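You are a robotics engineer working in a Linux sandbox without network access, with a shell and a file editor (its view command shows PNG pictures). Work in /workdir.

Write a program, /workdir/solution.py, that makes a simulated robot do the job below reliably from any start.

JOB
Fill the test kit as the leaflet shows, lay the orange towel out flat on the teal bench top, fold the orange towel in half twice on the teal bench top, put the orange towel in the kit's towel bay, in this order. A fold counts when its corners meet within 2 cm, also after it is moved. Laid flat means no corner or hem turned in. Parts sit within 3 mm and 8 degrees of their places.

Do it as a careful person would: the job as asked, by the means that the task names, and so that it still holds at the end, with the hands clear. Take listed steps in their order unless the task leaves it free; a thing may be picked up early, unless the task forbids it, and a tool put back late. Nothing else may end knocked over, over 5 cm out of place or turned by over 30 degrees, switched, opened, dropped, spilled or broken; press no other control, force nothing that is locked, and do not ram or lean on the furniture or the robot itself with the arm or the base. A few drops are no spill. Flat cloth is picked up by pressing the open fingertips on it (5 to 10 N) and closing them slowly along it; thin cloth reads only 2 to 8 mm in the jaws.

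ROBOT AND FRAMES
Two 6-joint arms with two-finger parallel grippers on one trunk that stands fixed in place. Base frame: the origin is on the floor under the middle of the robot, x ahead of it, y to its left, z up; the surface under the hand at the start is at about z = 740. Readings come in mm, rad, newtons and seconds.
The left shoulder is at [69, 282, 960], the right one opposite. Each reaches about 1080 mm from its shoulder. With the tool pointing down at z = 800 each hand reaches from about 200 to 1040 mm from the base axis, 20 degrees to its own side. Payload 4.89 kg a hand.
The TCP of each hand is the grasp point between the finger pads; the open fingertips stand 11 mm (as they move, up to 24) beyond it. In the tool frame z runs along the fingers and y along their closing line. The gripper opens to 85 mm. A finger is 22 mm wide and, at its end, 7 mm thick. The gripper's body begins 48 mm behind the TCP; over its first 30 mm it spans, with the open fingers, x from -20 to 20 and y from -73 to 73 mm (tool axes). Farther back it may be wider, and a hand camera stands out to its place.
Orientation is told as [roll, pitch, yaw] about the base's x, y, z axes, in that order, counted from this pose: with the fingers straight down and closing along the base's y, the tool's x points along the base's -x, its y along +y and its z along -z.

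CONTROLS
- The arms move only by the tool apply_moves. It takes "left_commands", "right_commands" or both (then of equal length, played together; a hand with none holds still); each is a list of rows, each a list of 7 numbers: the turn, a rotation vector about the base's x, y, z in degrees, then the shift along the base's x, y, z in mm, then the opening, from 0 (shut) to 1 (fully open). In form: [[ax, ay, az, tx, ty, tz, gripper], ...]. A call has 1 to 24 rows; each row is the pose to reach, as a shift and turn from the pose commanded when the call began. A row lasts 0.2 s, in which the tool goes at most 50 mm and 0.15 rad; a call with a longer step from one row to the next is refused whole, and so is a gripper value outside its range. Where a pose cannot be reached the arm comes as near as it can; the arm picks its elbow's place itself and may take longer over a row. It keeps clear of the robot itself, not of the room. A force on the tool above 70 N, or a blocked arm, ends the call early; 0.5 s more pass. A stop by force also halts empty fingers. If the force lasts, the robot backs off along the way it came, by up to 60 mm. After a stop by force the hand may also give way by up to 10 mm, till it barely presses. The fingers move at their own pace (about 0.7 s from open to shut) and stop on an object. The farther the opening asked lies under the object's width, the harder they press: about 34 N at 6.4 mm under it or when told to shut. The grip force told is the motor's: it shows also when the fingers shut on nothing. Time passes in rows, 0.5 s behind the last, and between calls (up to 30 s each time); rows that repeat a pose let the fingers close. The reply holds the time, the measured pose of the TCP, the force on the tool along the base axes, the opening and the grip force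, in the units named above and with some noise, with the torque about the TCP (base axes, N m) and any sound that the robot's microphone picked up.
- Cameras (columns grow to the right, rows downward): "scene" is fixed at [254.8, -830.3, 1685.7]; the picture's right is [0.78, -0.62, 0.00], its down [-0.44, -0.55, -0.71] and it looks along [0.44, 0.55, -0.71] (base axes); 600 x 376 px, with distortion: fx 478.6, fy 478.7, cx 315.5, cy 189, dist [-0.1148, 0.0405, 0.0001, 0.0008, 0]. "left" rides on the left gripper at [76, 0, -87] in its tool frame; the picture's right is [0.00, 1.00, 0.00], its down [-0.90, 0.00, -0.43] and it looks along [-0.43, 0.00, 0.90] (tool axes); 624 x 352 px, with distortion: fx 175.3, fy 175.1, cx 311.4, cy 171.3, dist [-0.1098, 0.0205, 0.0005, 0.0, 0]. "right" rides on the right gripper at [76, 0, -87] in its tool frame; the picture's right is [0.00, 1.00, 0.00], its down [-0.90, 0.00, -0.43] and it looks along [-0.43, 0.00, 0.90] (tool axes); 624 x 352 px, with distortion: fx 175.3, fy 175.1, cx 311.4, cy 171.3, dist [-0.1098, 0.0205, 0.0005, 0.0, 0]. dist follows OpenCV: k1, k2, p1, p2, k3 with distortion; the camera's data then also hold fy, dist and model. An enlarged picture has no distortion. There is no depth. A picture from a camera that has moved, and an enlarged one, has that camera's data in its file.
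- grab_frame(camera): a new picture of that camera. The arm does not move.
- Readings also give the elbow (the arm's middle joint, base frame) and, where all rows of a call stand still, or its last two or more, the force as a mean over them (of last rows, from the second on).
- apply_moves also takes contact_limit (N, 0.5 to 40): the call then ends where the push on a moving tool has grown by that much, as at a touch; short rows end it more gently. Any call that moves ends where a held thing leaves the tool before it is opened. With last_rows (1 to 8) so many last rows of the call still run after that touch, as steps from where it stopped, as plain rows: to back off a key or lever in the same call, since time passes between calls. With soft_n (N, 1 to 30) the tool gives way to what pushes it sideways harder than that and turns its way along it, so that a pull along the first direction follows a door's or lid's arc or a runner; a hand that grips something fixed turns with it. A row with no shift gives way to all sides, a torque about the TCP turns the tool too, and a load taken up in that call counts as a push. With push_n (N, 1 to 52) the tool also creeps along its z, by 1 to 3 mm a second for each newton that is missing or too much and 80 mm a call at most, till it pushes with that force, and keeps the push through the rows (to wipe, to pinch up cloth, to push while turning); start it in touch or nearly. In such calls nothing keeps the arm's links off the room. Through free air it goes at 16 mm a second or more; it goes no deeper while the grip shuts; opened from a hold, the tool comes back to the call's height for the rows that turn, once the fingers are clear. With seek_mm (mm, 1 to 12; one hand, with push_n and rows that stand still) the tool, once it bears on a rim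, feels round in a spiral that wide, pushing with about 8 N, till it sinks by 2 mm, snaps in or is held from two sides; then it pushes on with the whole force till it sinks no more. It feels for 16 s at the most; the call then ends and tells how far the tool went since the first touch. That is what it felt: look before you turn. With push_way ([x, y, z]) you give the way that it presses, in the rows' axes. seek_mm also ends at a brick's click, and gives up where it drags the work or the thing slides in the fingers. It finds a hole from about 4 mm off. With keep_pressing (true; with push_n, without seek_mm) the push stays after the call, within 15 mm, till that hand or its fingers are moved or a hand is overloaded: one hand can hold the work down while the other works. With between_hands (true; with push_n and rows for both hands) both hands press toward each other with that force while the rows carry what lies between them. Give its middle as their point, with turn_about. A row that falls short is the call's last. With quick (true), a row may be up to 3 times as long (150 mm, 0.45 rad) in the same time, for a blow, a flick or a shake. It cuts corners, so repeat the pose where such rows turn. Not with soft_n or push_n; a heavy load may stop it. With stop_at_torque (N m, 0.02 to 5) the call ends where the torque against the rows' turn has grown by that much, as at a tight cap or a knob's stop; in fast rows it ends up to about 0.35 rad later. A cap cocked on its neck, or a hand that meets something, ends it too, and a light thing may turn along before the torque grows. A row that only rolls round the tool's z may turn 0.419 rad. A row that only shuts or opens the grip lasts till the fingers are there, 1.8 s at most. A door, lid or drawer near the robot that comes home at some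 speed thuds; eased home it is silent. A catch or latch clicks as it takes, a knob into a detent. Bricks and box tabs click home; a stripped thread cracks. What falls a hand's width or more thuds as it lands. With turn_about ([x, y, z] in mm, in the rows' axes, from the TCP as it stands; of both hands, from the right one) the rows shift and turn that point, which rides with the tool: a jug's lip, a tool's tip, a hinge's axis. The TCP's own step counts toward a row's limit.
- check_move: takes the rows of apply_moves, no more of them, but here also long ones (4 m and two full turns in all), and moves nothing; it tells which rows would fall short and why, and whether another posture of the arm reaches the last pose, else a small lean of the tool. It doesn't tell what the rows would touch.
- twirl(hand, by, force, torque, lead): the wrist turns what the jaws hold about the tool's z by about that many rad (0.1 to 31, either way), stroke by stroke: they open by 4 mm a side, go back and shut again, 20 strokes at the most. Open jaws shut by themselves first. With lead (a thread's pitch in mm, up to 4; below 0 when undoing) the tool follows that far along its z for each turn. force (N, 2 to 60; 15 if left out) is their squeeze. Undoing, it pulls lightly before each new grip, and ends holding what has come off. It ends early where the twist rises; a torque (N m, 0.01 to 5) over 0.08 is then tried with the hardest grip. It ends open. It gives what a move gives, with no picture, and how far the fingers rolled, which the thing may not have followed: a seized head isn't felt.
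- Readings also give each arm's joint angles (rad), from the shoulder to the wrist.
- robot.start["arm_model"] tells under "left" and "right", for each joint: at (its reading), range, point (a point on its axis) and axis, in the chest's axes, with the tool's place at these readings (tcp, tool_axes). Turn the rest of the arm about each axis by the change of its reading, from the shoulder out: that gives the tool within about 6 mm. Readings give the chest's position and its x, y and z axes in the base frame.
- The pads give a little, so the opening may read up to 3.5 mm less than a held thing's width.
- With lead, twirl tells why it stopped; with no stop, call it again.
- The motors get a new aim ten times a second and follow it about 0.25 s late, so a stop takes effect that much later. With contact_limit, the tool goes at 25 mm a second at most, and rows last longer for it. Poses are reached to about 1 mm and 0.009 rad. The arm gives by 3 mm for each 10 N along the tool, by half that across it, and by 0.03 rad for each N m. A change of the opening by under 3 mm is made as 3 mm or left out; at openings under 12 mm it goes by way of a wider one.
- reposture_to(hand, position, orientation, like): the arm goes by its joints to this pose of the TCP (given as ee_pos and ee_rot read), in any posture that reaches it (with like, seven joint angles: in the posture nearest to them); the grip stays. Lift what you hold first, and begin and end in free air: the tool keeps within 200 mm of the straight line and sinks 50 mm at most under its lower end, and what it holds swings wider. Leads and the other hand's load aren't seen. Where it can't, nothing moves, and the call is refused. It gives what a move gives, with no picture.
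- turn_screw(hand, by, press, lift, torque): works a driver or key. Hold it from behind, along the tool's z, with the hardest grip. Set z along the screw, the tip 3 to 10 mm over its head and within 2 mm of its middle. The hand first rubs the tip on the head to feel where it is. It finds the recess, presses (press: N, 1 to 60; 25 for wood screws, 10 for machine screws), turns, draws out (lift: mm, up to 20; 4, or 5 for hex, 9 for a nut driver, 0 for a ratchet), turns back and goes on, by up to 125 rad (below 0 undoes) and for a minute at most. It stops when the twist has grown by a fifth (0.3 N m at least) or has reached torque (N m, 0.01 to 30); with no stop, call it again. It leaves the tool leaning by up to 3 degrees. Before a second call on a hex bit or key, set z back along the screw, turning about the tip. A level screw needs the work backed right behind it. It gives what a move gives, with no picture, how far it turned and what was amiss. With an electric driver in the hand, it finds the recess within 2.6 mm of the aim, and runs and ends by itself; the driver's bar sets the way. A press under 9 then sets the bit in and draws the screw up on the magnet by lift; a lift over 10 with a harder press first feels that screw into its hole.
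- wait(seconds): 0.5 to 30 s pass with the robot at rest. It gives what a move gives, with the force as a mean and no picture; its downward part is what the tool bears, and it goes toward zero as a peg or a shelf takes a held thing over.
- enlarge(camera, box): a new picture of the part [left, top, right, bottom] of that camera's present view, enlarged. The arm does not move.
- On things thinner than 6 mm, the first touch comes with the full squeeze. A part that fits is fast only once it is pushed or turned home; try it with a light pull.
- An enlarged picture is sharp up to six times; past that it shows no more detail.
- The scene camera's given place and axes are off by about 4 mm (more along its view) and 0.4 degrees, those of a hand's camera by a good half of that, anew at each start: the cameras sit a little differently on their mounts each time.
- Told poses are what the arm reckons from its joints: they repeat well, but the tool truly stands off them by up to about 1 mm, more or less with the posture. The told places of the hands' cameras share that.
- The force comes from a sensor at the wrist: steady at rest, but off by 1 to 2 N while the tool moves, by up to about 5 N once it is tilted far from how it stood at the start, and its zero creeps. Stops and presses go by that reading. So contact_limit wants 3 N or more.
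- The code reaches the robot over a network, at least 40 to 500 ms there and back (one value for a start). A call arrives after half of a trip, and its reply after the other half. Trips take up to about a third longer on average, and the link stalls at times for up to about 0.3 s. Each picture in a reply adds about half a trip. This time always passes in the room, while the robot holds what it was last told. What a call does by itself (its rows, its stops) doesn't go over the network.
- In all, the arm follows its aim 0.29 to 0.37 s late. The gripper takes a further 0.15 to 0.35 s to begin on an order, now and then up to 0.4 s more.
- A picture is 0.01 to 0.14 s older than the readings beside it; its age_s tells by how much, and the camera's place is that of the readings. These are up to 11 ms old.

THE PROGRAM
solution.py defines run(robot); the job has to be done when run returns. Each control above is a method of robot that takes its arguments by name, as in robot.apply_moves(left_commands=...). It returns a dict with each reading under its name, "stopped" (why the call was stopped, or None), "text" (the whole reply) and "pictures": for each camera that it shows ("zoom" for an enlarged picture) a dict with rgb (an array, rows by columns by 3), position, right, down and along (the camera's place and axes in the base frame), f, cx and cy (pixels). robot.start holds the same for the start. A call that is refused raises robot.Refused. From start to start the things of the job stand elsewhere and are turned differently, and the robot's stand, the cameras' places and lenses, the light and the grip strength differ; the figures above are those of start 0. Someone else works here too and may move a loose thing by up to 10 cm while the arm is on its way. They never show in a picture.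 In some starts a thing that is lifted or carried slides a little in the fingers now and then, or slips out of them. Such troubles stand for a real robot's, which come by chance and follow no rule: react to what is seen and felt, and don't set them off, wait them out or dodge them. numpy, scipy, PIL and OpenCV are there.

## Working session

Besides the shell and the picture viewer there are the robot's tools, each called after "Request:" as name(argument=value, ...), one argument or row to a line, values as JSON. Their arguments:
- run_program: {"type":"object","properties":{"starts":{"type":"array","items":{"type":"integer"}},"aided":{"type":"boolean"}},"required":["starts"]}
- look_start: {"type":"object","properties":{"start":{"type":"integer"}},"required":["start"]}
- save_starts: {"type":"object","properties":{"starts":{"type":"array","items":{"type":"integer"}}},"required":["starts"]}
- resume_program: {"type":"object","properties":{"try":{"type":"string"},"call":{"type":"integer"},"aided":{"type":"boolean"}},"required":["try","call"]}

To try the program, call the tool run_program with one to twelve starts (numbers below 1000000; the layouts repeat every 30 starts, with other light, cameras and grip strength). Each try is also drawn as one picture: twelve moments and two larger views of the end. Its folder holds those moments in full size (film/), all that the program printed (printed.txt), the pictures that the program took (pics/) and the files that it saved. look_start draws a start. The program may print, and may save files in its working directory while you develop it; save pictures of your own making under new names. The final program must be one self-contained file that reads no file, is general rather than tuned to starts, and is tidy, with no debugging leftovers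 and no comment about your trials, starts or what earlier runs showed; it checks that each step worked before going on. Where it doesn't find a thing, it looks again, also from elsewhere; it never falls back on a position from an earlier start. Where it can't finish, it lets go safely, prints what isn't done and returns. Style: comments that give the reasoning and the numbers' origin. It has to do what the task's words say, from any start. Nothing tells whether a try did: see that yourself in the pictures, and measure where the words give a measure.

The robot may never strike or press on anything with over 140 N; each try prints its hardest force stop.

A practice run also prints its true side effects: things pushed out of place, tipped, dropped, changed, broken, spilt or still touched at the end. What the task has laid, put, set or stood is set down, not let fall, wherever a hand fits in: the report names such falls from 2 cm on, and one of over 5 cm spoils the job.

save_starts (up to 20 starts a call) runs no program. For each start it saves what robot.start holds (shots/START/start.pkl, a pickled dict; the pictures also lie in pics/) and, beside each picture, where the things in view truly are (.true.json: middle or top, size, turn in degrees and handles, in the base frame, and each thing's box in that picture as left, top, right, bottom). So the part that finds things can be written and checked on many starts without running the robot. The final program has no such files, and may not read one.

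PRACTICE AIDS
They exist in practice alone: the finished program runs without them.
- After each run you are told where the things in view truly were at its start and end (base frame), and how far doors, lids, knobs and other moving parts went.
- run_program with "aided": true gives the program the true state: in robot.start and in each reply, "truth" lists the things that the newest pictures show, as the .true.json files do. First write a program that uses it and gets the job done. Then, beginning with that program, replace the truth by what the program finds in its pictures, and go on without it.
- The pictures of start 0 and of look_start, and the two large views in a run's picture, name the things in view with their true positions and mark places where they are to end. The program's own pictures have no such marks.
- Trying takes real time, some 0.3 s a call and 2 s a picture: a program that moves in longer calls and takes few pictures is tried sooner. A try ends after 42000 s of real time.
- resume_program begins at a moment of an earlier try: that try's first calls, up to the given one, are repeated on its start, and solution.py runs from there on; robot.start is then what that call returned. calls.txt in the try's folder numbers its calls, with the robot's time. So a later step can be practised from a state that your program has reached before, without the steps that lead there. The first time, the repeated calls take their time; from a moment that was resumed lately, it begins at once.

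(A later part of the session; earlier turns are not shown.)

```bash
cd /workdir; ls; ls runs | tail -20; wc -l src/*.py dev/*.py
```

```text
dev
out
pics
runs
shots
solution.py
src
start0
017_start34
017_start35
017_start36
017_start37
017_start38
017_start39
017_start40
017_start41
018_start42
018_start43
018_start44
018_start45
018_start46
018_start47
018_start48
018_start49
018_start50
018_start51
018_start52
018_start53
   138 src/10_motion.py
   131 src/20_vision.py
   236 src/30_kit_vision.py
   206 src/40_kit.py
   159 src/50_towel_vision.py
   337 src/60_towel.py
    46 dev/base.py
     6 dev/build.py
    21 dev/cam.py
    13 dev/cols.py
    20 dev/dims.py
    42 dev/fitcase.py
    59 dev/harness.py
  1207 dev/lib.py
    22 dev/main_kit.py
    56 dev/mock.py
    55 dev/mock2.py
    13 dev/mont.py
     8 dev/pk.py
    18 dev/rs.py
    40 dev/seq.py
    14 dev/sf.py
    16 dev/sg.py
    26 dev/sheet.py
    13 dev/sq.py
    11 dev/states.py
    16 dev/t1.py
    14 dev/t10.py
    12 dev/t2.py
    16 dev/t3.py
    18 dev/t4.py
     9 dev/t5.py
    11 dev/t6.py
    12 dev/t7.py
    10 dev/t8.py
    13 dev/t9.py
    21 dev/x0.py
    18 dev/x1.py
    36 dev/x2.py
    23 dev/x3.py
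    37 dev/x4.py
    41 dev/x5.py
    45 dev/x6.py
    48 dev/x7.py
    49 dev/x8.py
    19 dev/x9.py
  3381 total
```

```bash
cd /workdir; cat src/10_motion.py src/60_towel.py
```

```text
import cv2
import numpy as np
from scipy import ndimage
from scipy.optimize import least_squares
from scipy.spatial.transform import Rotation

HANDS = ("left", "right")
BENCH = 740.0                          # height of the bench top
FULL_OPENING = 85.0
TOOL_DOWN = np.diag([-1.0, 1.0, -1.0])  # tool axes at roll = pitch = yaw = 0
UP = np.array([0.0, 0.0, 1.0])


class Unfinished(Exception):
    """A step could not be brought about; the text says which."""


def facing(yaw=0.0, pitch=0.0, roll=0.0):
    """Tool axes for angles in degrees."""
    return Rotation.from_euler("xyz", [roll, pitch, yaw], degrees=True).as_matrix() @ TOOL_DOWN


def heading(angle):
    return np.array([np.cos(np.radians(angle)), np.sin(np.radians(angle))])


def angle_of(vector):
    return float(np.degrees(np.arctan2(vector[1], vector[0])))


def wrapped(angle, period=360.0):
    return (angle + period / 2) % period - period / 2


def turned(points, angle):
    c, s = heading(angle)
    return np.asarray(points, float) @ np.array([[c, s], [-s, c]])


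def unit(vector):
    return vector / max(np.linalg.norm(vector), 1e-9)


def at(xy, z):
    """Ground-plan points lifted to a height."""
    xy = np.asarray(xy, float)[..., :2]
    return np.concatenate([xy, np.broadcast_to(z, xy.shape[:-1])[..., None]], -1)


def tip_length(opening):
    """How far the fingertips stand beyond the TCP: they swing on 57 mm links, 24 mm out when shut."""
    return np.sqrt(57.15 ** 2 - (opening / 2 - 5) ** 2) - 32.9


class Arms:
    """Moves in absolute poses. A goal is (position, axes, opening in mm); None keeps a value."""

    def __init__(self, robot):
        self.robot = robot
        self.reply = robot.start
        self.aim = {h: (self.position(h), self.axes(h)) for h in HANDS}
        self.opening = {h: 0.0 if self.reply[h + "_grip_force"] > 5 else min(self.width(h), FULL_OPENING)
                        for h in HANDS}

    def position(self, hand):
        return np.array(self.reply[hand + "_ee_pos"], float)

    def axes(self, hand):
        return Rotation.from_euler("xyz", self.reply[hand + "_ee_rot"]).as_matrix() @ TOOL_DOWN

    def yaw(self, hand):
        return angle_of(self.aim[hand][1][:, 1]) - 90.0

    def width(self, hand):
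        return self.reply[hand + "_grip_width"]

    def force(self, hand):
        return np.array(self.reply.get(hand + "_mean force", self.reply[hand + "_force"]), float)

    def move(self, step=48.0, options=None, **goals):
        """Goes through the goals in straight lines, the hands in step. Returns why it stopped, or None."""
        goals = {h: g if isinstance(g, list) else [g] for h, g in goals.items()}
        now = {h: (*self.aim[h], self.opening[h]) for h in goals}
        paths = {h: [] for h in goals}
        for leg in zip(*goals.values()):
            ends = {h: tuple(old if new is None else new for old, new in zip(now[h], goal))
                    for h, goal in zip(goals, leg)}
            shifts = {h: np.asarray(ends[h][0], float) - now[h][0] for h in goals}
            turns = {h: Rotation.from_matrix(ends[h][1] @ now[h][1].T).as_rotvec() for h in goals}
            count = 1
            for h in goals:
                if min(abs(now[h][1][2, 2]), abs(ends[h][1][2, 2])) > 0.7:
                    # The wrist cannot pass through a half turn, so it must turn by way of yaw 0.
                    a, b = (wrapped(angle_of(pose[1][:, 1]) - 90.0) for pose in (now[h], ends[h]))
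                    if abs(b - a) > 175 and turns[h][2] * (b - a) < 0:
                        turns[h] -= 2 * np.pi * unit(turns[h])
                # A row may turn 0.15 rad, or 0.419 rad when it does nothing but roll.
                rolls = not shifts[h].any() and np.linalg.norm(np.cross(turns[h], now[h][1][:, 2])) < 1e-4
                count = max(count, int(np.ceil(np.linalg.norm(shifts[h]) / step)),
                            int(np.ceil(np.linalg.norm(turns[h]) / (0.36 if rolls else 0.145))))
            for h in goals:
                paths[h] += [(now[h][0] + shifts[h] * part,
                              Rotation.from_rotvec(turns[h] * part).as_matrix() @ now[h][1], ends[h][2])
                             for part in np.arange(1, count + 1) / count]
                now[h] = paths[h][-1]
        return self.play(paths, options or {})

    def play(self, paths, options):
        length = len(next(iter(paths.values())))
        for first in range(0, length, 24):
            commands = {}
            for h, path in paths.items():
                position, axes = self.aim[h]
                commands[h + "_commands"] = [
                    [*Rotation.from_matrix(a @ axes.T).as_rotvec(degrees=True).tolist(), *(p - position).tolist(),
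                     float(np.clip(opening / FULL_OPENING, 0, 1))] for p, a, opening in path[first:first + 24]]
            self.reply = self.robot.apply_moves(**commands, **options)
            stopped = self.reply["stopped"]
            for h, path in paths.items():
                position, axes, self.opening[h] = path[first:first + 24][-1]
                # Stops, presses and rows that fall short leave the aim where the tool is.
                miss = np.linalg.norm(self.position(h) - position)
                if stopped or "push_n" in options or miss > 3:
                    position, axes = self.position(h), self.axes(h)
                self.aim[h] = (position, axes)
                if miss > 12 and "push_n" not in options:
                    stopped = stopped or "out of reach"
            if stopped:
                return stopped
        return None

    def grip(self, **openings):
        return self.move(**{h: (None, None, opening) for h, opening in openings.items()})

    def above(self, hand, height):
        """The point at that height straight over the hand, or its own place if that is higher."""
        position = self.aim[hand][0]
        return at(position, max(height, position[2]))


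# ---------------------------------------------------------------- spreading and folding the towel

TIPS_DOWN = BENCH + tip_length(0)   # the TCP's height when the shut fingertips touch the bench
SIDES = {"left": 1.0, "right": -1.0}
HEM_INSET, HEM_PINCH, WIDE_PINCH = 37.5, 50.0, 64.0
LENGTHWISE = -90.0


def spare_reach(hand, point):
    """How much farther out the arm could hold the tool upright: it swings about x = 60, y = +-420, its two long
    links measure 813 mm together, and the wrist adds 100 mm along the arm and 127 across."""
    most = np.hypot(np.sqrt(813.0 ** 2 - (point[2] - 718.0) ** 2) + 100.0, 127.0)
    return most - np.hypot(point[0] - 60.0, point[1] - 420.0 * SIDES[hand])


def most_yaw(hand, point):
    """The wrist turns 175 degrees from the arm's own plane, which passes 134 mm outside of the tool."""
    offset = point[:2] - (60.0, 420.0 * SIDES[hand])
    return min(angle_of(offset) + SIDES[hand] * np.degrees(np.arcsin(134 / np.linalg.norm(offset))) + 168, 162)


def tilted(direction, angle):
    """The turn that leans an upright tool's body toward a direction."""
    return Rotation.from_rotvec(at(heading(direction + 90), 0.0) * np.radians(angle)).as_matrix()


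class Hold:
    """One or two pinches on a line of the towel. turn is the direction across that line, in which they close."""

    def __init__(self, places, turn, openings, twists=None):
        self.places, self.turn, self.openings = places, turn, openings
        self.twists = twists or {h: 0.0 for h in places}
        self.hands = list(places)
        self.middle = np.mean(list(places.values()), axis=0)
        self.span = 2 * np.linalg.norm(places[self.hands[0]] - self.middle)
        # The cameras point along the line toward the right hand's end, which is away from the leaflet. Between
        # close hands there is no room for the left one.
        self.wrists = {h: -90 if h == "left" and 0 < self.span < 150 else 90 for h in places}

    def room(self):
        return min(spare_reach(h, at(p, TIPS_DOWN + 120)) for h, p in self.places.items())

    def pose(self, hand, point, height, turn, twist=0.0, lean=0.0):
        """A hand's goal with its fingertips that high over a point, leaning toward the direction turn."""
        # check_move gave these least spans for upright hands; each degree of outward lean wins 10 mm.
        least = np.interp(turn, [-115, -90, -60, -20, 40, 90], [280, 230, 170, 105, 105, 180])
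        splay = max(least - self.span, 0) / 10 if len(self.hands) == 2 else 0.0
        axes = (tilted(turn, lean) @ tilted(turn + 90 * SIDES[hand], splay)
                @ facing(min(turn + self.wrists[hand] + twist, most_yaw(hand, point))))
        return at(point, BENCH + height) - axes[:, 2] * tip_length(0), axes

    def poses(self, middle, height, turn, lean=0.0, opening=None):
        return {h: (*self.pose(h, middle + SIDES[h] * self.span / 2 * heading(turn + 90), height, turn, lean=lean),
                    opening) for h in self.hands}


class Towel:
    def __init__(self, arms, eyes, kit):
        self.arms, self.eyes, self.kit = arms, eyes, kit
        self.front = kit.case.origin[0] - 130
        self.last_seen = kit.case.origin + (50, 565)
        self.leading = np.zeros(2)      # the way in which the towel was last trailed
        self.chance = np.random.default_rng(0)

    def lane(self):
        """The two ends of the stretch along which the towel is trailed: beside the case, before the leaflet."""
        x, y = self.front + 182, max(self.kit.case.origin[1] + 186, -130)
        while spare_reach("left", (x + 135, y, TIPS_DOWN + 290)) < 12 and y < 0:
            y += 5
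        return np.array([x, y]), np.array([x, y + 370])

    def parked(self, hand, beside):
        side = SIDES[hand]
        return np.array([450, side * max(side * beside + 330, 330), 1050])

    def travel(self, goals):
        """Takes both hands to their goals over the things on the bench. They change places along x only while
        they are well apart along y, or the forearms would cross."""
        def apart(places):
            shift = max(280 - (places["left"][1] - places["right"][1]), 0) / 2
            return {h: places[h] + (0, SIDES[h] * shift, 0) for h in HANDS}

        raised = {h: self.arms.above(h, 850) for h in HANDS}
        legs = [{h: (place, None, None) for h, place in places.items()} for places in (raised, apart(raised))]
        legs += [{h: (place, *goals[h][1:]) for h, place in apart({h: goals[h][0] for h in HANDS}).items()}, goals]
        return self.follow(legs)

    def observe(self):
        for _ in range(3):
            post = at(self.last_seen + (15, 0), 1080)
            hand = "right" if spare_reach("right", post) > 20 else "left"
            self.travel({h: (post if h == hand else self.parked(h, post[1]), facing(), FULL_OPENING) for h in HANDS})
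            view = self.eyes.look(hand, WIDE)
            shape = find_towel(view)
            if shape is None:
                raise Unfinished("the towel is not to be seen")
            self.front = find_front_edge(view) or self.front
            self.last_seen = shape.middle
            if shape.whole:
                break
        return shape

    def follow(self, stations, **settings):
        return self.arms.move(**{h: [station[h] for station in stations] for h in stations[0]}, **settings)

    def hover(self, hold):
        goals = {h: (*hold.pose(h, p, 90, hold.turn, hold.twists[h]), hold.openings[h]) for h, p in hold.places.items()}
        for h in set(HANDS) - set(goals):
            goals[h] = (self.parked(h, hold.middle[1] + 120 * SIDES[h]), facing(), None)
        return not self.travel(goals)

    def holding(self, hands):
        return all(self.arms.width(h) > 0.5 for h in hands)

    def pinch(self, hold, thickness=2.0, force=8):
        """Pinches up a ridge with each hand; a hand that comes up empty tries again, wider."""
        def goal(hand, height, opening):
            return (*hold.pose(hand, hold.places[hand], height, hold.turn, hold.twists[hand]), opening)

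        if not self.hover(hold):
            return False
        hands = hold.hands
        for wider in (0, 12, 22):
            openings = {h: min(hold.openings[h] + wider, FULL_OPENING - 1) for h in hands}
            heights = {h: thickness + 5 + tip_length(openings[h]) - tip_length(0) for h in hands}
            if wider:
                self.arms.grip(**openings)
            self.arms.move(**{h: goal(h, heights[h], openings[h]) for h in hands})
            parts = np.linspace(0, 1, int(max(openings.values()) / 7) + 2)
            self.arms.move(options={"push_n": force},
                           **{h: [goal(h, heights[h], openings[h] * (1 - part)) for part in parts] for h in hands})
            self.arms.move(step=12, **{h: goal(h, thickness + 18, 0) for h in hands})
            hands = [h for h in hold.hands if not self.holding([h])]
            if not hands:
                return True
        self.let_go(hold.hands, WIDE_PINCH)
        return False

    def let_go(self, hands, opening):
        self.arms.grip(**{h: opening for h in hands})
        self.lift_off(hands)

    def lift_off(self, hands):
        self.arms.move(step=25, **{h: (self.arms.above(h, TIPS_DOWN + 75), None, None) for h in hands})

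    def smooth_out(self, hold, place, turn, way, height, drag=0.0, opening=WIDE_PINCH):
        """Opens the fingers while they press: the rear one stays and pins the cloth, the front one wipes it out."""
        ahead = way * heading(turn)
        self.follow([hold.poses(place + (drag * min(k, 1) + width / 2) * ahead, height, turn, opening=width)
                     for k, width in enumerate([0, *np.linspace(0, opening, 6)])], options={"push_n": PRESS})
        self.lift_off(hold.hands)

    def set_down(self, hold, end, turn, way, floor=0.0):
        """Lands the flap that hangs out of the fingers so that it points ahead, and wipes the ridge flat."""
        ahead = self.leading = way * heading(turn)
        low = floor + 3 + max(self.arms.width(h) for h in hold.hands) / 2
        back, lean, drag = TOUCH
        path = [(0, low + 24, lean), (-back, low + lean / 8, lean)] + ([(-back, low, 0)] if lean else [])
        self.follow([hold.poses(end + x * ahead, z, turn, -way * a) for x, z, a in path], step=15)
        self.peek("down")
        self.smooth_out(hold, end - back * ahead, turn, way, low, drag)

    # ------------------------------------------------------------ laying it flat

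    def seat_at(self, shape, tip, inward):
        """Place, closing direction and opening for pinching the towel by a tip, closing roughly along inward."""
        if tip.square:
            across, along = sorted(tip.sides, key=lambda side: -side @ inward)
            return tip.place + across * HEM_INSET + along * 15, angle_of(across), HEM_PINCH
        return shape.seat(tip.place, inward, 20), angle_of(inward), WIDE_PINCH

    def hold_for(self, shape, edge):
        """The way for the two hands to take an edge by its ends, or None."""
        for tips in (edge.tips, edge.tips[::-1]):
            seats = {h: self.seat_at(shape, tip, -edge.outward) for h, tip in zip(HANDS, tips)}
            turn = wrapped(angle_of(seats["left"][0] - seats["right"][0]) - 90)
            hold = Hold({h: s[0] for h, s in seats.items()}, turn, {h: s[2] for h, s in seats.items()},
                        {h: wrapped(s[1] - turn, 180) for h, s in seats.items()})
            if -118 < turn <= 62 and hold.room() > 10 and hold.span > 150:
                return hold
        return None

    def spread(self, hold, outward):
        """Lifts an edge, draws it taut and trails the towel down behind it."""
        if not self.pinch(hold):
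            return
        way = np.sign(outward @ heading(hold.turn))
        start, end = self.lane()[::-int(way)]
        middle = (start + end) / 2
        hold.span = min(hold.span - 8, SIDE)
        stopped = self.follow([hold.poses(hold.middle + (middle - hold.middle) * (0.2 + 0.8 * part),
                                          130 + 170 * min(1.5 * part, 1), hold.turn + (LENGTHWISE - hold.turn) * part)
                               for part in (0, 0.33, 0.67, 1)], step=40)
        if not stopped and hold.span < SIDE - 10:
            stations = []
            for hold.span in np.arange(hold.span + 8, SIDE + 1, 8):
                stations.append(hold.poses(middle, 300, LENGTHWISE))
            self.follow(stations, options={"contact_limit": 3})
            left, right = (self.arms.position(h) + self.arms.axes(h)[:, 2] * tip_length(0) for h in HANDS)
            hold.span = np.linalg.norm(left - right) - 5
        self.peek("hanging")
        self.follow([hold.poses(start, 285, LENGTHWISE), hold.poses(end - 0.04 * (end - start), 38, LENGTHWISE)], step=35)
        self.set_down(hold, end, LENGTHWISE, way)
        self.last_seen = end - 0.2 * (end - start)

    def drag(self, shape, tip):
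        """Lifts the towel by one tip and trails it out to its length, within reach of both hands."""
        place, closing, opening = self.seat_at(shape, tip, unit(shape.middle - tip.place))
        hand = max(HANDS, key=lambda h: spare_reach(h, at(place, 900)))
        hold = Hold({hand: place}, wrapped(closing + 90, 180) - 90, {hand: opening})
        if not self.pinch(hold):
            return
        way = SIDES[hand]
        start, end = self.lane()[::-int(way)]
        other = "right" if hand == "left" else "left"
        self.arms.move(**{hand: (at(place, TIPS_DOWN + 220), None, None),
                          other: (self.parked(other, end[1]), None, None)})
        self.follow([hold.poses(start + part * (end - start), z, LENGTHWISE)
                     for part, z in ((-0.1 if hand == "left" else 0, 340), (0.96, 38))], step=40)
        self.set_down(hold, end, LENGTHWISE, way)
        self.last_seen = end - 0.35 * (end - start)

    def wipe_corner(self, quad, k):
        outward = unit(quad.outward[k - 1] + quad.outward[k])
        place = quad.corners[k] - 36 * outward
        hand = max(HANDS, key=lambda h: spare_reach(h, at(place, 900)))
        hold = Hold({hand: place}, wrapped(angle_of(outward) + 90, 180) - 90, {hand: 0.0})
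        if self.hover(hold):
            self.follow([hold.poses(place, 5, hold.turn)])
            self.smooth_out(hold, place, hold.turn, np.sign(outward @ heading(hold.turn)), 5, opening=50)

    def improve(self, shape, idle):
        """Takes the likeliest hem. The longer nothing has improved, the more is left to chance."""
        choices = []
        for edge in shape.edges():
            hold = self.hold_for(shape, edge) if edge.length > 170 else None
            if hold is None:
                continue
            cost = 0.8 * max(290 - edge.length, 0) + 4 * max(edge.length - 305, 0) + 1.5 * edge.bulge + 0.3 * edge.dent
            cost += sum(35 * (not tip.square) + 20 * (not tip.real) for tip in edge.tips)
            cost += sum(min(300 * shape.roughness(p, hold.turn + hold.twists[h]), 50) for h, p in hold.places.items())
            # What trailed has hung free and is likely to be a hem; the edge that led was bunched in the fingers.
            cost += 30 * edge.outward @ self.leading + self.chance.uniform(0, 50 * idle)
            choices.append((cost, hold, edge.outward))
        if choices:
            self.spread(*min(choices, key=lambda choice: choice[0])[1:])
        else:
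            self.drag(shape, max(shape.tips, key=lambda tip: 60 * tip.square + self.chance.uniform(0, 50 * idle)
                                 + np.linalg.norm(tip.place - shape.middle)))

    # ------------------------------------------------------------ folding

    def double(self, ends, opening, thickness, start, turn, way, force=8, insets=(16, 16)):
        """Lifts the towel by the line between two ends, so that it hangs doubled, and trails it down from the start
        toward turn (way = 1) or the opposite direction (way = -1)."""
        left, right = ends if abs(wrapped(angle_of(ends[0] - ends[1]) - 90 - turn)) < 90 else ends[::-1]
        along = unit(left - right)
        hold = Hold({"left": left - insets[0] * along, "right": right + insets[1] * along}, wrapped(angle_of(along) - 90),
                    {h: opening for h in HANDS})
        if not self.pinch(hold, thickness, force):
            return False
        open_side = max(HANDS, key=lambda h: -hold.places[h] @ self.leading)
        if thickness > 2 and self.arms.width(open_side) < 4.5:
            self.follow([hold.poses(hold.middle, 7, hold.turn)])
            self.follow([hold.poses(hold.middle, 7, hold.turn, opening=width) for width in np.linspace(0, opening, 8)],
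                        options={"push_n": PRESS})
            self.lift_off(HANDS)
            return False
        depth = SIDE / 2 - opening / 2
        self.follow([hold.poses(hold.middle, depth + 35, hold.turn), hold.poses(start, depth + 35, turn)], step=25)
        self.peek("hanging")
        ahead = way * heading(turn)
        low = thickness * 2 + 4 + LEAN / 8
        path = [(0, depth + 18, 0), (125, depth - 20, 0), (225, 25, LEAN), (260, low, LEAN)]
        self.follow([hold.poses(start + x * ahead, z, turn, way * lean) for x, z, lean in path], step=30)
        self.peek("down")
        self.arms.grip(**{h: 20 + 3 * thickness for h in HANDS})
        self.follow([hold.poses(start + x * ahead, low + rise, turn, way * LEAN)
                     for x, rise in ((260 + WIPE, 2), (280 + WIPE, 70))], step=20)
        self.last_seen, self.leading = start + 200 * ahead, ahead
        return True

    def first_fold(self, quad):
        k = np.abs(quad.outward[:2] @ heading(25)).argmax()
        return self.double(quad.middles[[k, k + 2]], FOLD_PINCH, 2.0, self.lane()[1], LENGTHWISE, 1)

    def second_fold(self, quad, opening, force, insets):
        k = quad.lengths[:2].argmax()
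        start = np.array([self.front + 325, quad.middles[:, 1].mean()])
        return self.double(quad.middles[[k, k + 2]], opening, 4.0, start, 0.0, -1, force, insets)

    def gather(self, quad):
        """Takes all layers by the last crease: one finger pins them, the other pushes the crease up to it."""
        k = (quad.outward @ self.leading).argmax()
        outward = quad.outward[k]
        depth, outer, tilt = GRASP
        pin, opening = quad.middles[k] - depth * outward, depth - outer
        hold = Hold({"right": pin + opening / 2 * outward}, wrapped(angle_of(outward) + 90) - 90, {"right": opening})
        if not self.hover(hold):
            return None
        height = 11 + tip_length(opening) - tip_length(0)
        stations = [hold.poses(pin + width / 2 * outward, height, hold.turn, tilt, width)
                    for width in np.linspace(opening, 0, int(opening / 4.5) + 1)]
        self.follow(stations[:1])
        self.follow(stations, options={"push_n": 8})
        self.follow([hold.poses(pin + 8 * outward, 26, hold.turn, opening=0)], step=12)
        if self.holding(["right"]):
            return hold
        self.let_go(["right"], opening)
        return None

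    def stow(self, quad, middle=None, turn=LENGTHWISE, floor=0.0):
        hold = self.gather(quad)
        if hold is None:
            return False
        if middle is None:
            middle, turn, floor = self.kit.case.point(BAY_MIDDLE), self.kit.case.yaw + LENGTHWISE, 4.0
        ahead = self.leading = heading(turn)
        tail = SIDE / 2 - GRASP[0] - 3
        end = tail - SIDE / 4 + self.arms.width("right") / 2
        self.follow([hold.poses(hold.middle + 40 * heading(hold.turn), tail + 50, hold.turn)], step=25)
        self.peek("hanging")
        lean, rise, press = RELEASE
        low = floor + 7 + rise + abs(lean) / 8
        path = [(-190, tail + 50, 0), (-130, tail + (8 if floor else -5), 0), (-40, tail - 20, 0),
                (end - 25, max(floor + 32, low), lean), (end, low, lean)]
        self.follow([hold.poses(middle + x * ahead, z, turn, a) for x, z, a in path], step=25)
        self.peek("down")
        if press:
            self.smooth_out(hold, middle + (end - 5) * ahead, turn, 1, low, opening=GRASP[0] + 10)
        else:
            self.follow([hold.poses(middle + (end + 10) * ahead, low, turn, lean, 40)])
            self.follow([hold.poses(middle + (end + 12 + lean) * ahead, low + 60, turn, lean)], step=20)
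        self.last_seen = middle
        return True
```

```bash
cd /workdir; cat dev/harness.py dev/rs.py dev/x9.py dev/x8.py
```

```text
import time, pickle, traceback
T0=time.time()
LOG=open('log.txt','w')
np.set_printoptions(suppress=True,linewidth=200)
def log(*a): print(*a,file=LOG,flush=True)
NAMES=['blue test gauge', 'green test gauge', 'large test adapter', 'medium test adapter', 'red test gauge', 'small test adapter']
TABLE=np.array([[[508,44],[410,-153],[685,-119],[533,-139],[662,-26],[653,70]],[[652,85],[481,-119],[436,-20],[457,152],[544,-23],[346,92]],[[578,-77],[658,-162],[432,-47],[532,9],[707,-72],[604,123]],[[688,-179],[569,-178],[795,-163],[470,-295],[601,-274],[809,-110]],[[656,-119],[528,-83],[665,-196],[377,-83],[543,32],[368,-9]],[[538,10],[493,103],[639,-78],[649,118],[685,30],[793,110]],[[443,20],[623,-169],[527,-170],[568,85],[363,-100],[368,0]],[[627,0],[728,89],[414,-106],[604,115],[489,105],[430,124]],[[482,67],[659,-4],[665,105],[805,-203],[677,-151],[826,-16]],[[586,-121],[571,12],[497,-10],[500,-74],[691,-105],[705,8]],[[739,-122],[754,15],[570,-164],[523,-85],[649,-86],[582,-103]],[[337,-27],[566,-119],[515,-247],[331,-148],[481,24],[571,-254]],[[579,-103],[646,-204],[612,-289],[562,-300],[555,-189],[697,-76]],[[505,-143],[393,-1],[409,-241],[460,-4],[665,-7],[465,-61]],[[617,-20],[806,-93],[529,-43],[538,-102],[723,-100],[653,92]],[[536,-30],[625,-132],[766,-149],[547,-272],[540,-194],[592,-256]],[[645,37],[547,-166],[770,-78],[472,-148],[534,26],[637,-92]],[[618,-99],[466,-49],[625,121],[667,24],[719,-109],[697,-37]],[[388,-112],[548,-173],[657,47],[621,-192],[659,-105],[561,-33]],[[650,-148],[760,-87],[395,-49],[513,-36],[642,13],[597,88]],[[741,-88],[602,37],[566,123],[511,-113],[580,-116],[441,-38]],[[493,3],[611,-31],[644,68],[708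,-136],[784,40],[655,164]],[[451,51],[622,42],[581,139],[506,113],[417,-82],[546,-117]],[[717,43],[793,-233],[457,-136],[661,-104],[745,-140],[594,27]],[[478,-119],[703,-165],[335,-246],[360,-94],[634,53],[571,-114]],[[516,-34],[421,14],[669,67],[554,-136],[625,-67],[692,-116]],[[490,-236],[629,-215],[602,-49],[480,-32],[695,-2],[752,-232]],[[399,-154],[717,-213],[403,-291],[681,-104],[638,-20],[640,-180]],[[605,-159],[671,-67],[706,30],[495,-55],[712,-158],[566,59]],[[550,-109],[702,-125],[548,-26],[818,-73],[769,-219],[518,-220]]])
def layout(robot):
    seen={t['name']:t['centre'][:2] for t in robot.start.get('truth',[]) if t['name'] in NAMES}
    return int(np.argmax(sum((np.linalg.norm(TABLE[:,NAMES.index(n)]-p,axis=1)<6)*1 for n,p in seen.items())+np.zeros(30)))
def brief(x):
    if isinstance(x,np.ndarray): return x.round(1).tolist() if x.size<13 else '[..]'
    if isinstance(x,(float,np.floating)): return round(float(x),2)
    if isinstance(x,dict): return {k:brief(v) for k,v in x.items()}
    if isinstance(x,(list,tuple)): return [brief(v) for v in x]
    if type(x).__name__=='Hold': return brief(x.places),round(x.turn),brief(x.twists),x.openings
    if isinstance(x,Part): return (x.kind,brief(x.place),x.turn)
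    if x is None or isinstance(x,(int,str,bool,np.bool_,np.integer)): return x
    return type(x).__name__
class Spy:
    def __init__(s,r):
        s.r=r; s.start=r.start; s.n=0; s.truth=r.start.get('truth',[]); s.shots=[]; s.eyes=None; s.tag=''; s.t=0
    def __getattr__(s,k):
        f=getattr(s.r,k)
        def g(**a):
            s.n+=1; return f(**a)
        return g
    def towel(s):
        t=[t for t in s.truth if t['name']=='orange towel']
        return np.array(t[0]['own_corners'],float) if t else None
    def enlarge(s,**k):
        r=s.r.enlarge(**k); s.n+=1; s.truth=r.get('truth',[])
        t=[t for t in s.truth if t['name']=='orange towel']
        s.shots.append(dict(n=s.n,hand=k['camera'],tag=s.tag,truth=s.truth,mount=s.eyes.mount[k['camera']],t=s.t))
        pickle.dump(s.shots,open('shots.pkl','wb'))
        log(f"  #{s.n} pic{len(s.shots)-1} {k['camera']}",*([np.array(t[0]['own_corners']).astype(int).tolist(),'open',t[0]['lies_open'],'top',t[0]['top_z']] if t else []))
        return r
    def apply_moves(s,**k):
        r=s.r.apply_moves(**k); s.n+=1; s.t=r['t']
        hs=[h for h in HANDS if h+'_commands' in k]
        odd=[l for l in r['text'].splitlines() if any(w in l.lower() for w in ('short','sound','reach','slid','slip'))]
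        log(f"  #{s.n} t{r['t']} r{time.time()-T0:.0f} n{len(k[hs[0]+'_commands'])}",*[f"{a}={b}" for a,b in k.items() if 'commands' not in a],
            *[f"{h[0].upper()}{r[h+'_ee_pos']} F{r[h+'_force']} w{r[h+'_grip_width']}" for h in hs],(r['stopped'] or '')[:110],' '.join(odd)[:200])
        return r
SPY=None
def watch(cls,*names):
    for n in names:
        def make(n,f):
            def g(self,*a,**k):
                log(n,*[brief(x) for x in a],brief(k) or ''); old=SPY.tag; SPY.tag=n
                r=f(self,*a,**k); SPY.tag=old
                if r is not None: log(n,'->',brief(r))
                return r
            setattr(cls,n,g)
        make(n,getattr(cls,n))
def rig(robot):
    global SPY
    SPY=Spy(robot); arms,eyes=Arms(SPY),Eyes(SPY); SPY.eyes=eyes
    return SPY,arms,eyes
def resumed(robot,mount,case,front,near,leading):
    global TOUCH,PRESS,LEAN,WIPE,FOLD_PINCH,T,spy,arms,eyes
    TOUCH=(18,0,22); PRESS=6; LEAN,WIPE=0,40; FOLD_PINCH=50.
    spy,arms,eyes=rig(robot); eyes.mount['right']=np.array(mount)
    watch(Towel,'observe','spread','drag','pinch','set_down','wipe_corner','first_fold','second_fold','gather','stow')
    def peek(self,tag,box=[162,40,462,250]):
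        old=spy.tag; spy.tag='peek '+tag; eyes.look('right',box); spy.tag=old; print(tag,rel(),[arms.width(h) for h in HANDS])
    Towel.peek=peek
    kit=Kit(arms,eyes); kit.case=Case(*case)
    T=Towel(arms,eyes,kit); T.front=front; T.last_seen=np.array(near,float); T.leading=np.array(leading,float)
def rel():
    C=spy.towel()
    return None if C is None else ((C-[*C[0,:2],740]).astype(int).tolist(),'gap',round(float(max(np.linalg.norm(a-b) for a in C for b in C))))
def see():
    sh=T.observe(); q=Quad(sh)
    m=('share',round(sh.share,3),'sides',q.lengths.round(),'blunt',q.blunt.round(),'rag',round(float(q.ragged)),rel()); log(*m); print(*m)
    return sh,q
M31=[1.671,-1.407,-4.330,0.000183,0.000125,-0.001691]
def run(robot):
    resumed(robot,M31,((437,-297),0),306,(488,58),(0,-1))
    try:
        sh,q=see()
        if not T.second_fold(q,54.,25,(14,10)):
            sh,q=see(); T.second_fold(q,58.,40,(14,10))
        sh,q=see()
        for kind,opening,force in (('P',70.,25),('T',72.,35)):
            k=(q.outward@T.leading).argmax(); out=q.outward[k]
            if kind=='P': hold=Hold({'right':q.middles[k]-9*out},wrapped(angle_of(out)+90,180)-90*0,{'right':opening})
            else: hold=Hold({'right':q.middles[k]-52*out},wrapped(angle_of(out)+90)-90,{'right':opening})
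            if kind=='P': hold.turn=wrapped(angle_of(out)+180,180)-90
            if T.pinch(hold,8.,force):
                T.peek(kind)
                T.follow([hold.poses(hold.middle,10,hold.turn)])
                T.follow([hold.poses(hold.middle,10,hold.turn,opening=w) for w in np.linspace(0,opening,9)],options={'push_n':force})
                T.lift_off(['right'])
            sh,q=see()
    except Exception: print(traceback.format_exc())
def run(robot):
    global TOUCH,PRESS,LEAN,WIPE,FOLD_PINCH,GRASP,RELEASE
    spy,arms,eyes=rig(robot); L=layout(robot); v=L%12
    watch(Towel,'observe','spread','drag','pinch','set_down','wipe_corner','first_fold','second_fold','gather','stow')
    watch(Kit,'calibrate','survey','approach','take','aim_at_pocket','insert','is_seated')
    def peek(self,tag):
        if SPY.tag!='stow': return
        old=spy.tag; spy.tag='peek '+tag; eyes.look('right',[162,40,462,250]); spy.tag=old
    Towel.peek=peek
    TOUCH=(18,0,22); PRESS=6; LEAN,WIPE=0,40; FOLD_PINCH=[50.,70.][v%2]
    GS=[(34,-7,4),(53,-7,3),(53,5,0),(24,-10,8),(72,5,0),(34,-7,8)]; RS=[(0,0,1),(-25,8,0),(25,0,0)]
    log('variant',v,'fold',FOLD_PINCH)
    def see():
        sh=T.observe(); q=Quad(sh)
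        log('share',round(sh.share,3),'sides',q.lengths.round(),'blunt',q.blunt.round(1),'ragged',round(float(q.ragged),1),'front',round(T.front))
        return sh,q
    def gap():
        C=spy.towel(); return round(float(max(np.linalg.norm(a-b) for a in C for b in C)))
    hist=[]
    try:
        arms.move(left=(np.array([480,470,1080.]),facing(),None))
        kit=Kit(arms,eyes)
        try: kit.fill()
        except Unfinished as e: print('KIT',e)
        T=Towel(arms,eyes,kit); best=0; idle=0; n=0; wipes=0; folds=0; tries=0
        while True:
            sh,q=see(); hist.append(round(float(sh.share),2))
            if folds==2 and q.measures(150,150,9): break
            if spy.t>640 or n==7: print(v,'gave up',*hist); return
            if folds==1 and q.measures(300,150,7) and tries<3:
                folds+=T.second_fold(q,[70.,76.,62.][tries]); tries+=1; hist.append('F2'); continue
            folds=tries=0
            if sh.share>0.92 and q.measures(300,300,3) and q.blunt.max()<(5 if wipes<2 else 7):
                folds+=T.first_fold(q); hist.append('F1'); best=0
            elif sh.share>0.91 and q.measures(300,300,9) and 5<=q.blunt.max()<16 and wipes<2:
                wipes+=1; hist.append('W')
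                for k in np.flatnonzero(q.blunt>=5): T.wipe_corner(q,k)
            else:
                idle=0 if sh.share>best+0.03 else idle+1; best=max(best,sh.share)
                T.improve(sh,min(idle,3)); n+=1; wipes=0
        print(v,*hist,'gap',gap())
        for t in range(3):
            GRASP=GS[(v+t*(1+v//6))%6]; RELEASE=RS[(v//6+v//2+t)%3]; log('trial',t,GRASP,RELEASE)
            last=t==2 or spy.t>600
            ok=T.stow(q) if last else T.stow(q,T.lane()[0]+(20,90))
            sh,q=see(); spy.tag='close'; eyes.look('right',[237,40,387,150])
            print(GRASP,RELEASE,ok,q.lengths.round().astype(int).tolist(),gap())
            if last or gap()>30 or not q.measures(150,150,35): break
    except Exception: log(traceback.format_exc()); print('ERR',*hist)
```

Request:
resume_program(
  try="017_start31",
  call=171,
  aided=true,
)

```text
start 31: the program ran to its end; ended at 483 s after 43 calls; force stops 1, the hardest at 70 N; side effects: none; picture: runs/019_start31/film.png
truly, at the start (base frame, mm): blue test gauge middle [652.0, 85.0, 755.0], turned 90.0 degrees; green test gauge middle [481.0, -119.0, 755.0], turned 121.0 degrees; red test gauge middle [544.0, -23.0, 755.0], turned -175.0 degrees; small test adapter middle [346.0, 92.0, 756.0], turned -11.0 degrees; test coupling middle [366.0, -61.0, 758.0], turned 129.0 degrees; medium test adapter middle [457.0, 152.0, 756.0], turned -38.0 degrees; test coupling middle [673.0, -120.0, 758.0], turned 51.0 degrees; large test adapter middle [436.0, -20.0, 756.0], turned -87.0 degrees; test coupling middle [429.0, 61.0, 758.0], turned 89.0 degrees; orange towel middle [522.0, 233.0, 755.0], its own corners [[570.0, 243.0, 741.0], [613.0, 189.0, 746.0], [436.0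, 221.0, 741.0], [513.0, 322.0, 744.0]], 30% lying open; teal bench top top [650.0, 30.0, 740.0], turned -90.0 degrees; kit's towel bay top [572.0, -295.0, 744.0], turned -90.0 degrees; test kit leaflet middle [830.0, -134.0, 873.0], turned -88.0 degrees; test kit case middle [508.0, -295.0, 754.0], turned -90.0 degrees
truly, at the end (base frame, mm): blue test gauge middle [437.0, -230.0, 767.0], turned -91.0 degrees; green test gauge middle [437.0, -297.0, 767.0], turned -89.0 degrees; red test gauge middle [437.0, -365.0, 767.0], turned -93.0 degrees; small test adapter middle [373.0, -245.0, 768.0], turned 25.0 degrees; test coupling middle [373.0, -346.0, 770.0], turned 129.0 degrees; medium test adapter middle [373.0, -312.0, 768.0], turned -39.0 degrees; test coupling middle [372.0, -280.0, 770.0], turned 49.0 degrees; large test adapter middle [373.0, -380.0, 768.0], turned -89.0 degrees; test coupling middle [373.0, -213.0, 770.0], turned 89.0 degrees; orange towel middle [421.0, 80.0, 747.0], its own corners [[487.0, 153.0, 748.0], [483.0, 152.0, 743.0], [482.0, 156.0, 741.0], [426.0, 175.0, 741.0]], 28% lying open; teal bench top top [650.0, 30.0, 740.0], turned -90.0 degrees; kit's towel bay top [572.0, -298.0, 744.0], turned -90.0 degrees
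share 0.495 sides [147. 299. 149. 296.] blunt [3. 0. 0. 2.] rag 2 ([[0, 0, 1], [-297, 0, 1], [-301, 3, 7], [-5, 3, 2]], 'gap', 301)
share 0.469 sides [273. 149. 300. 145.] blunt [1. 0. 6. 9.] rag 9 ([[0, 0, 1], [-269, 19, 1], [-275, 17, 10], [-4, 0, 3]], 'gap', 276)
hanging ([[0, 0, 7], [-15, 0, 24], [-28, -1, 18], [-6, 9, 33]], 'gap', 30) [12.8, 2.0]
down ([[0, 0, 3], [-24, 5, 3], [-24, 10, 1], [-38, 20, 1]], 'gap', 43) [13.2, 2.4]
share 0.28 sides [160. 147. 155. 180.] blunt [22.  9.  1.  9.] rag 19 ([[0, 0, 3], [-24, 5, 3], [-24, 10, 1], [-51, 30, 1]], 'gap', 59)
P ([[0, 0, 2], [-26, 7, 3], [-26, 12, 1], [-72, 39, 1]], 'gap', 82) [85.1, 38.5]
share 0.277 sides [160. 146. 159. 184.] blunt [19.  7.  2. 30.] rag 24 ([[0, 0, 3], [-26, 4, 3], [-27, 9, 1], [-75, 36, 1]], 'gap', 83)
T ([[0, 0, 8], [-6, -1, 3], [-7, 3, 1], [-70, 27, 2]], 'gap', 75) [85.1, 22.0]
share 0.253 sides [155. 146. 157. 148.] blunt [10.  5.  1. 20.] rag 18 ([[0, 0, 8], [-4, -1, 3], [-5, 3, 1], [-61, 22, 1]], 'gap', 65)
```

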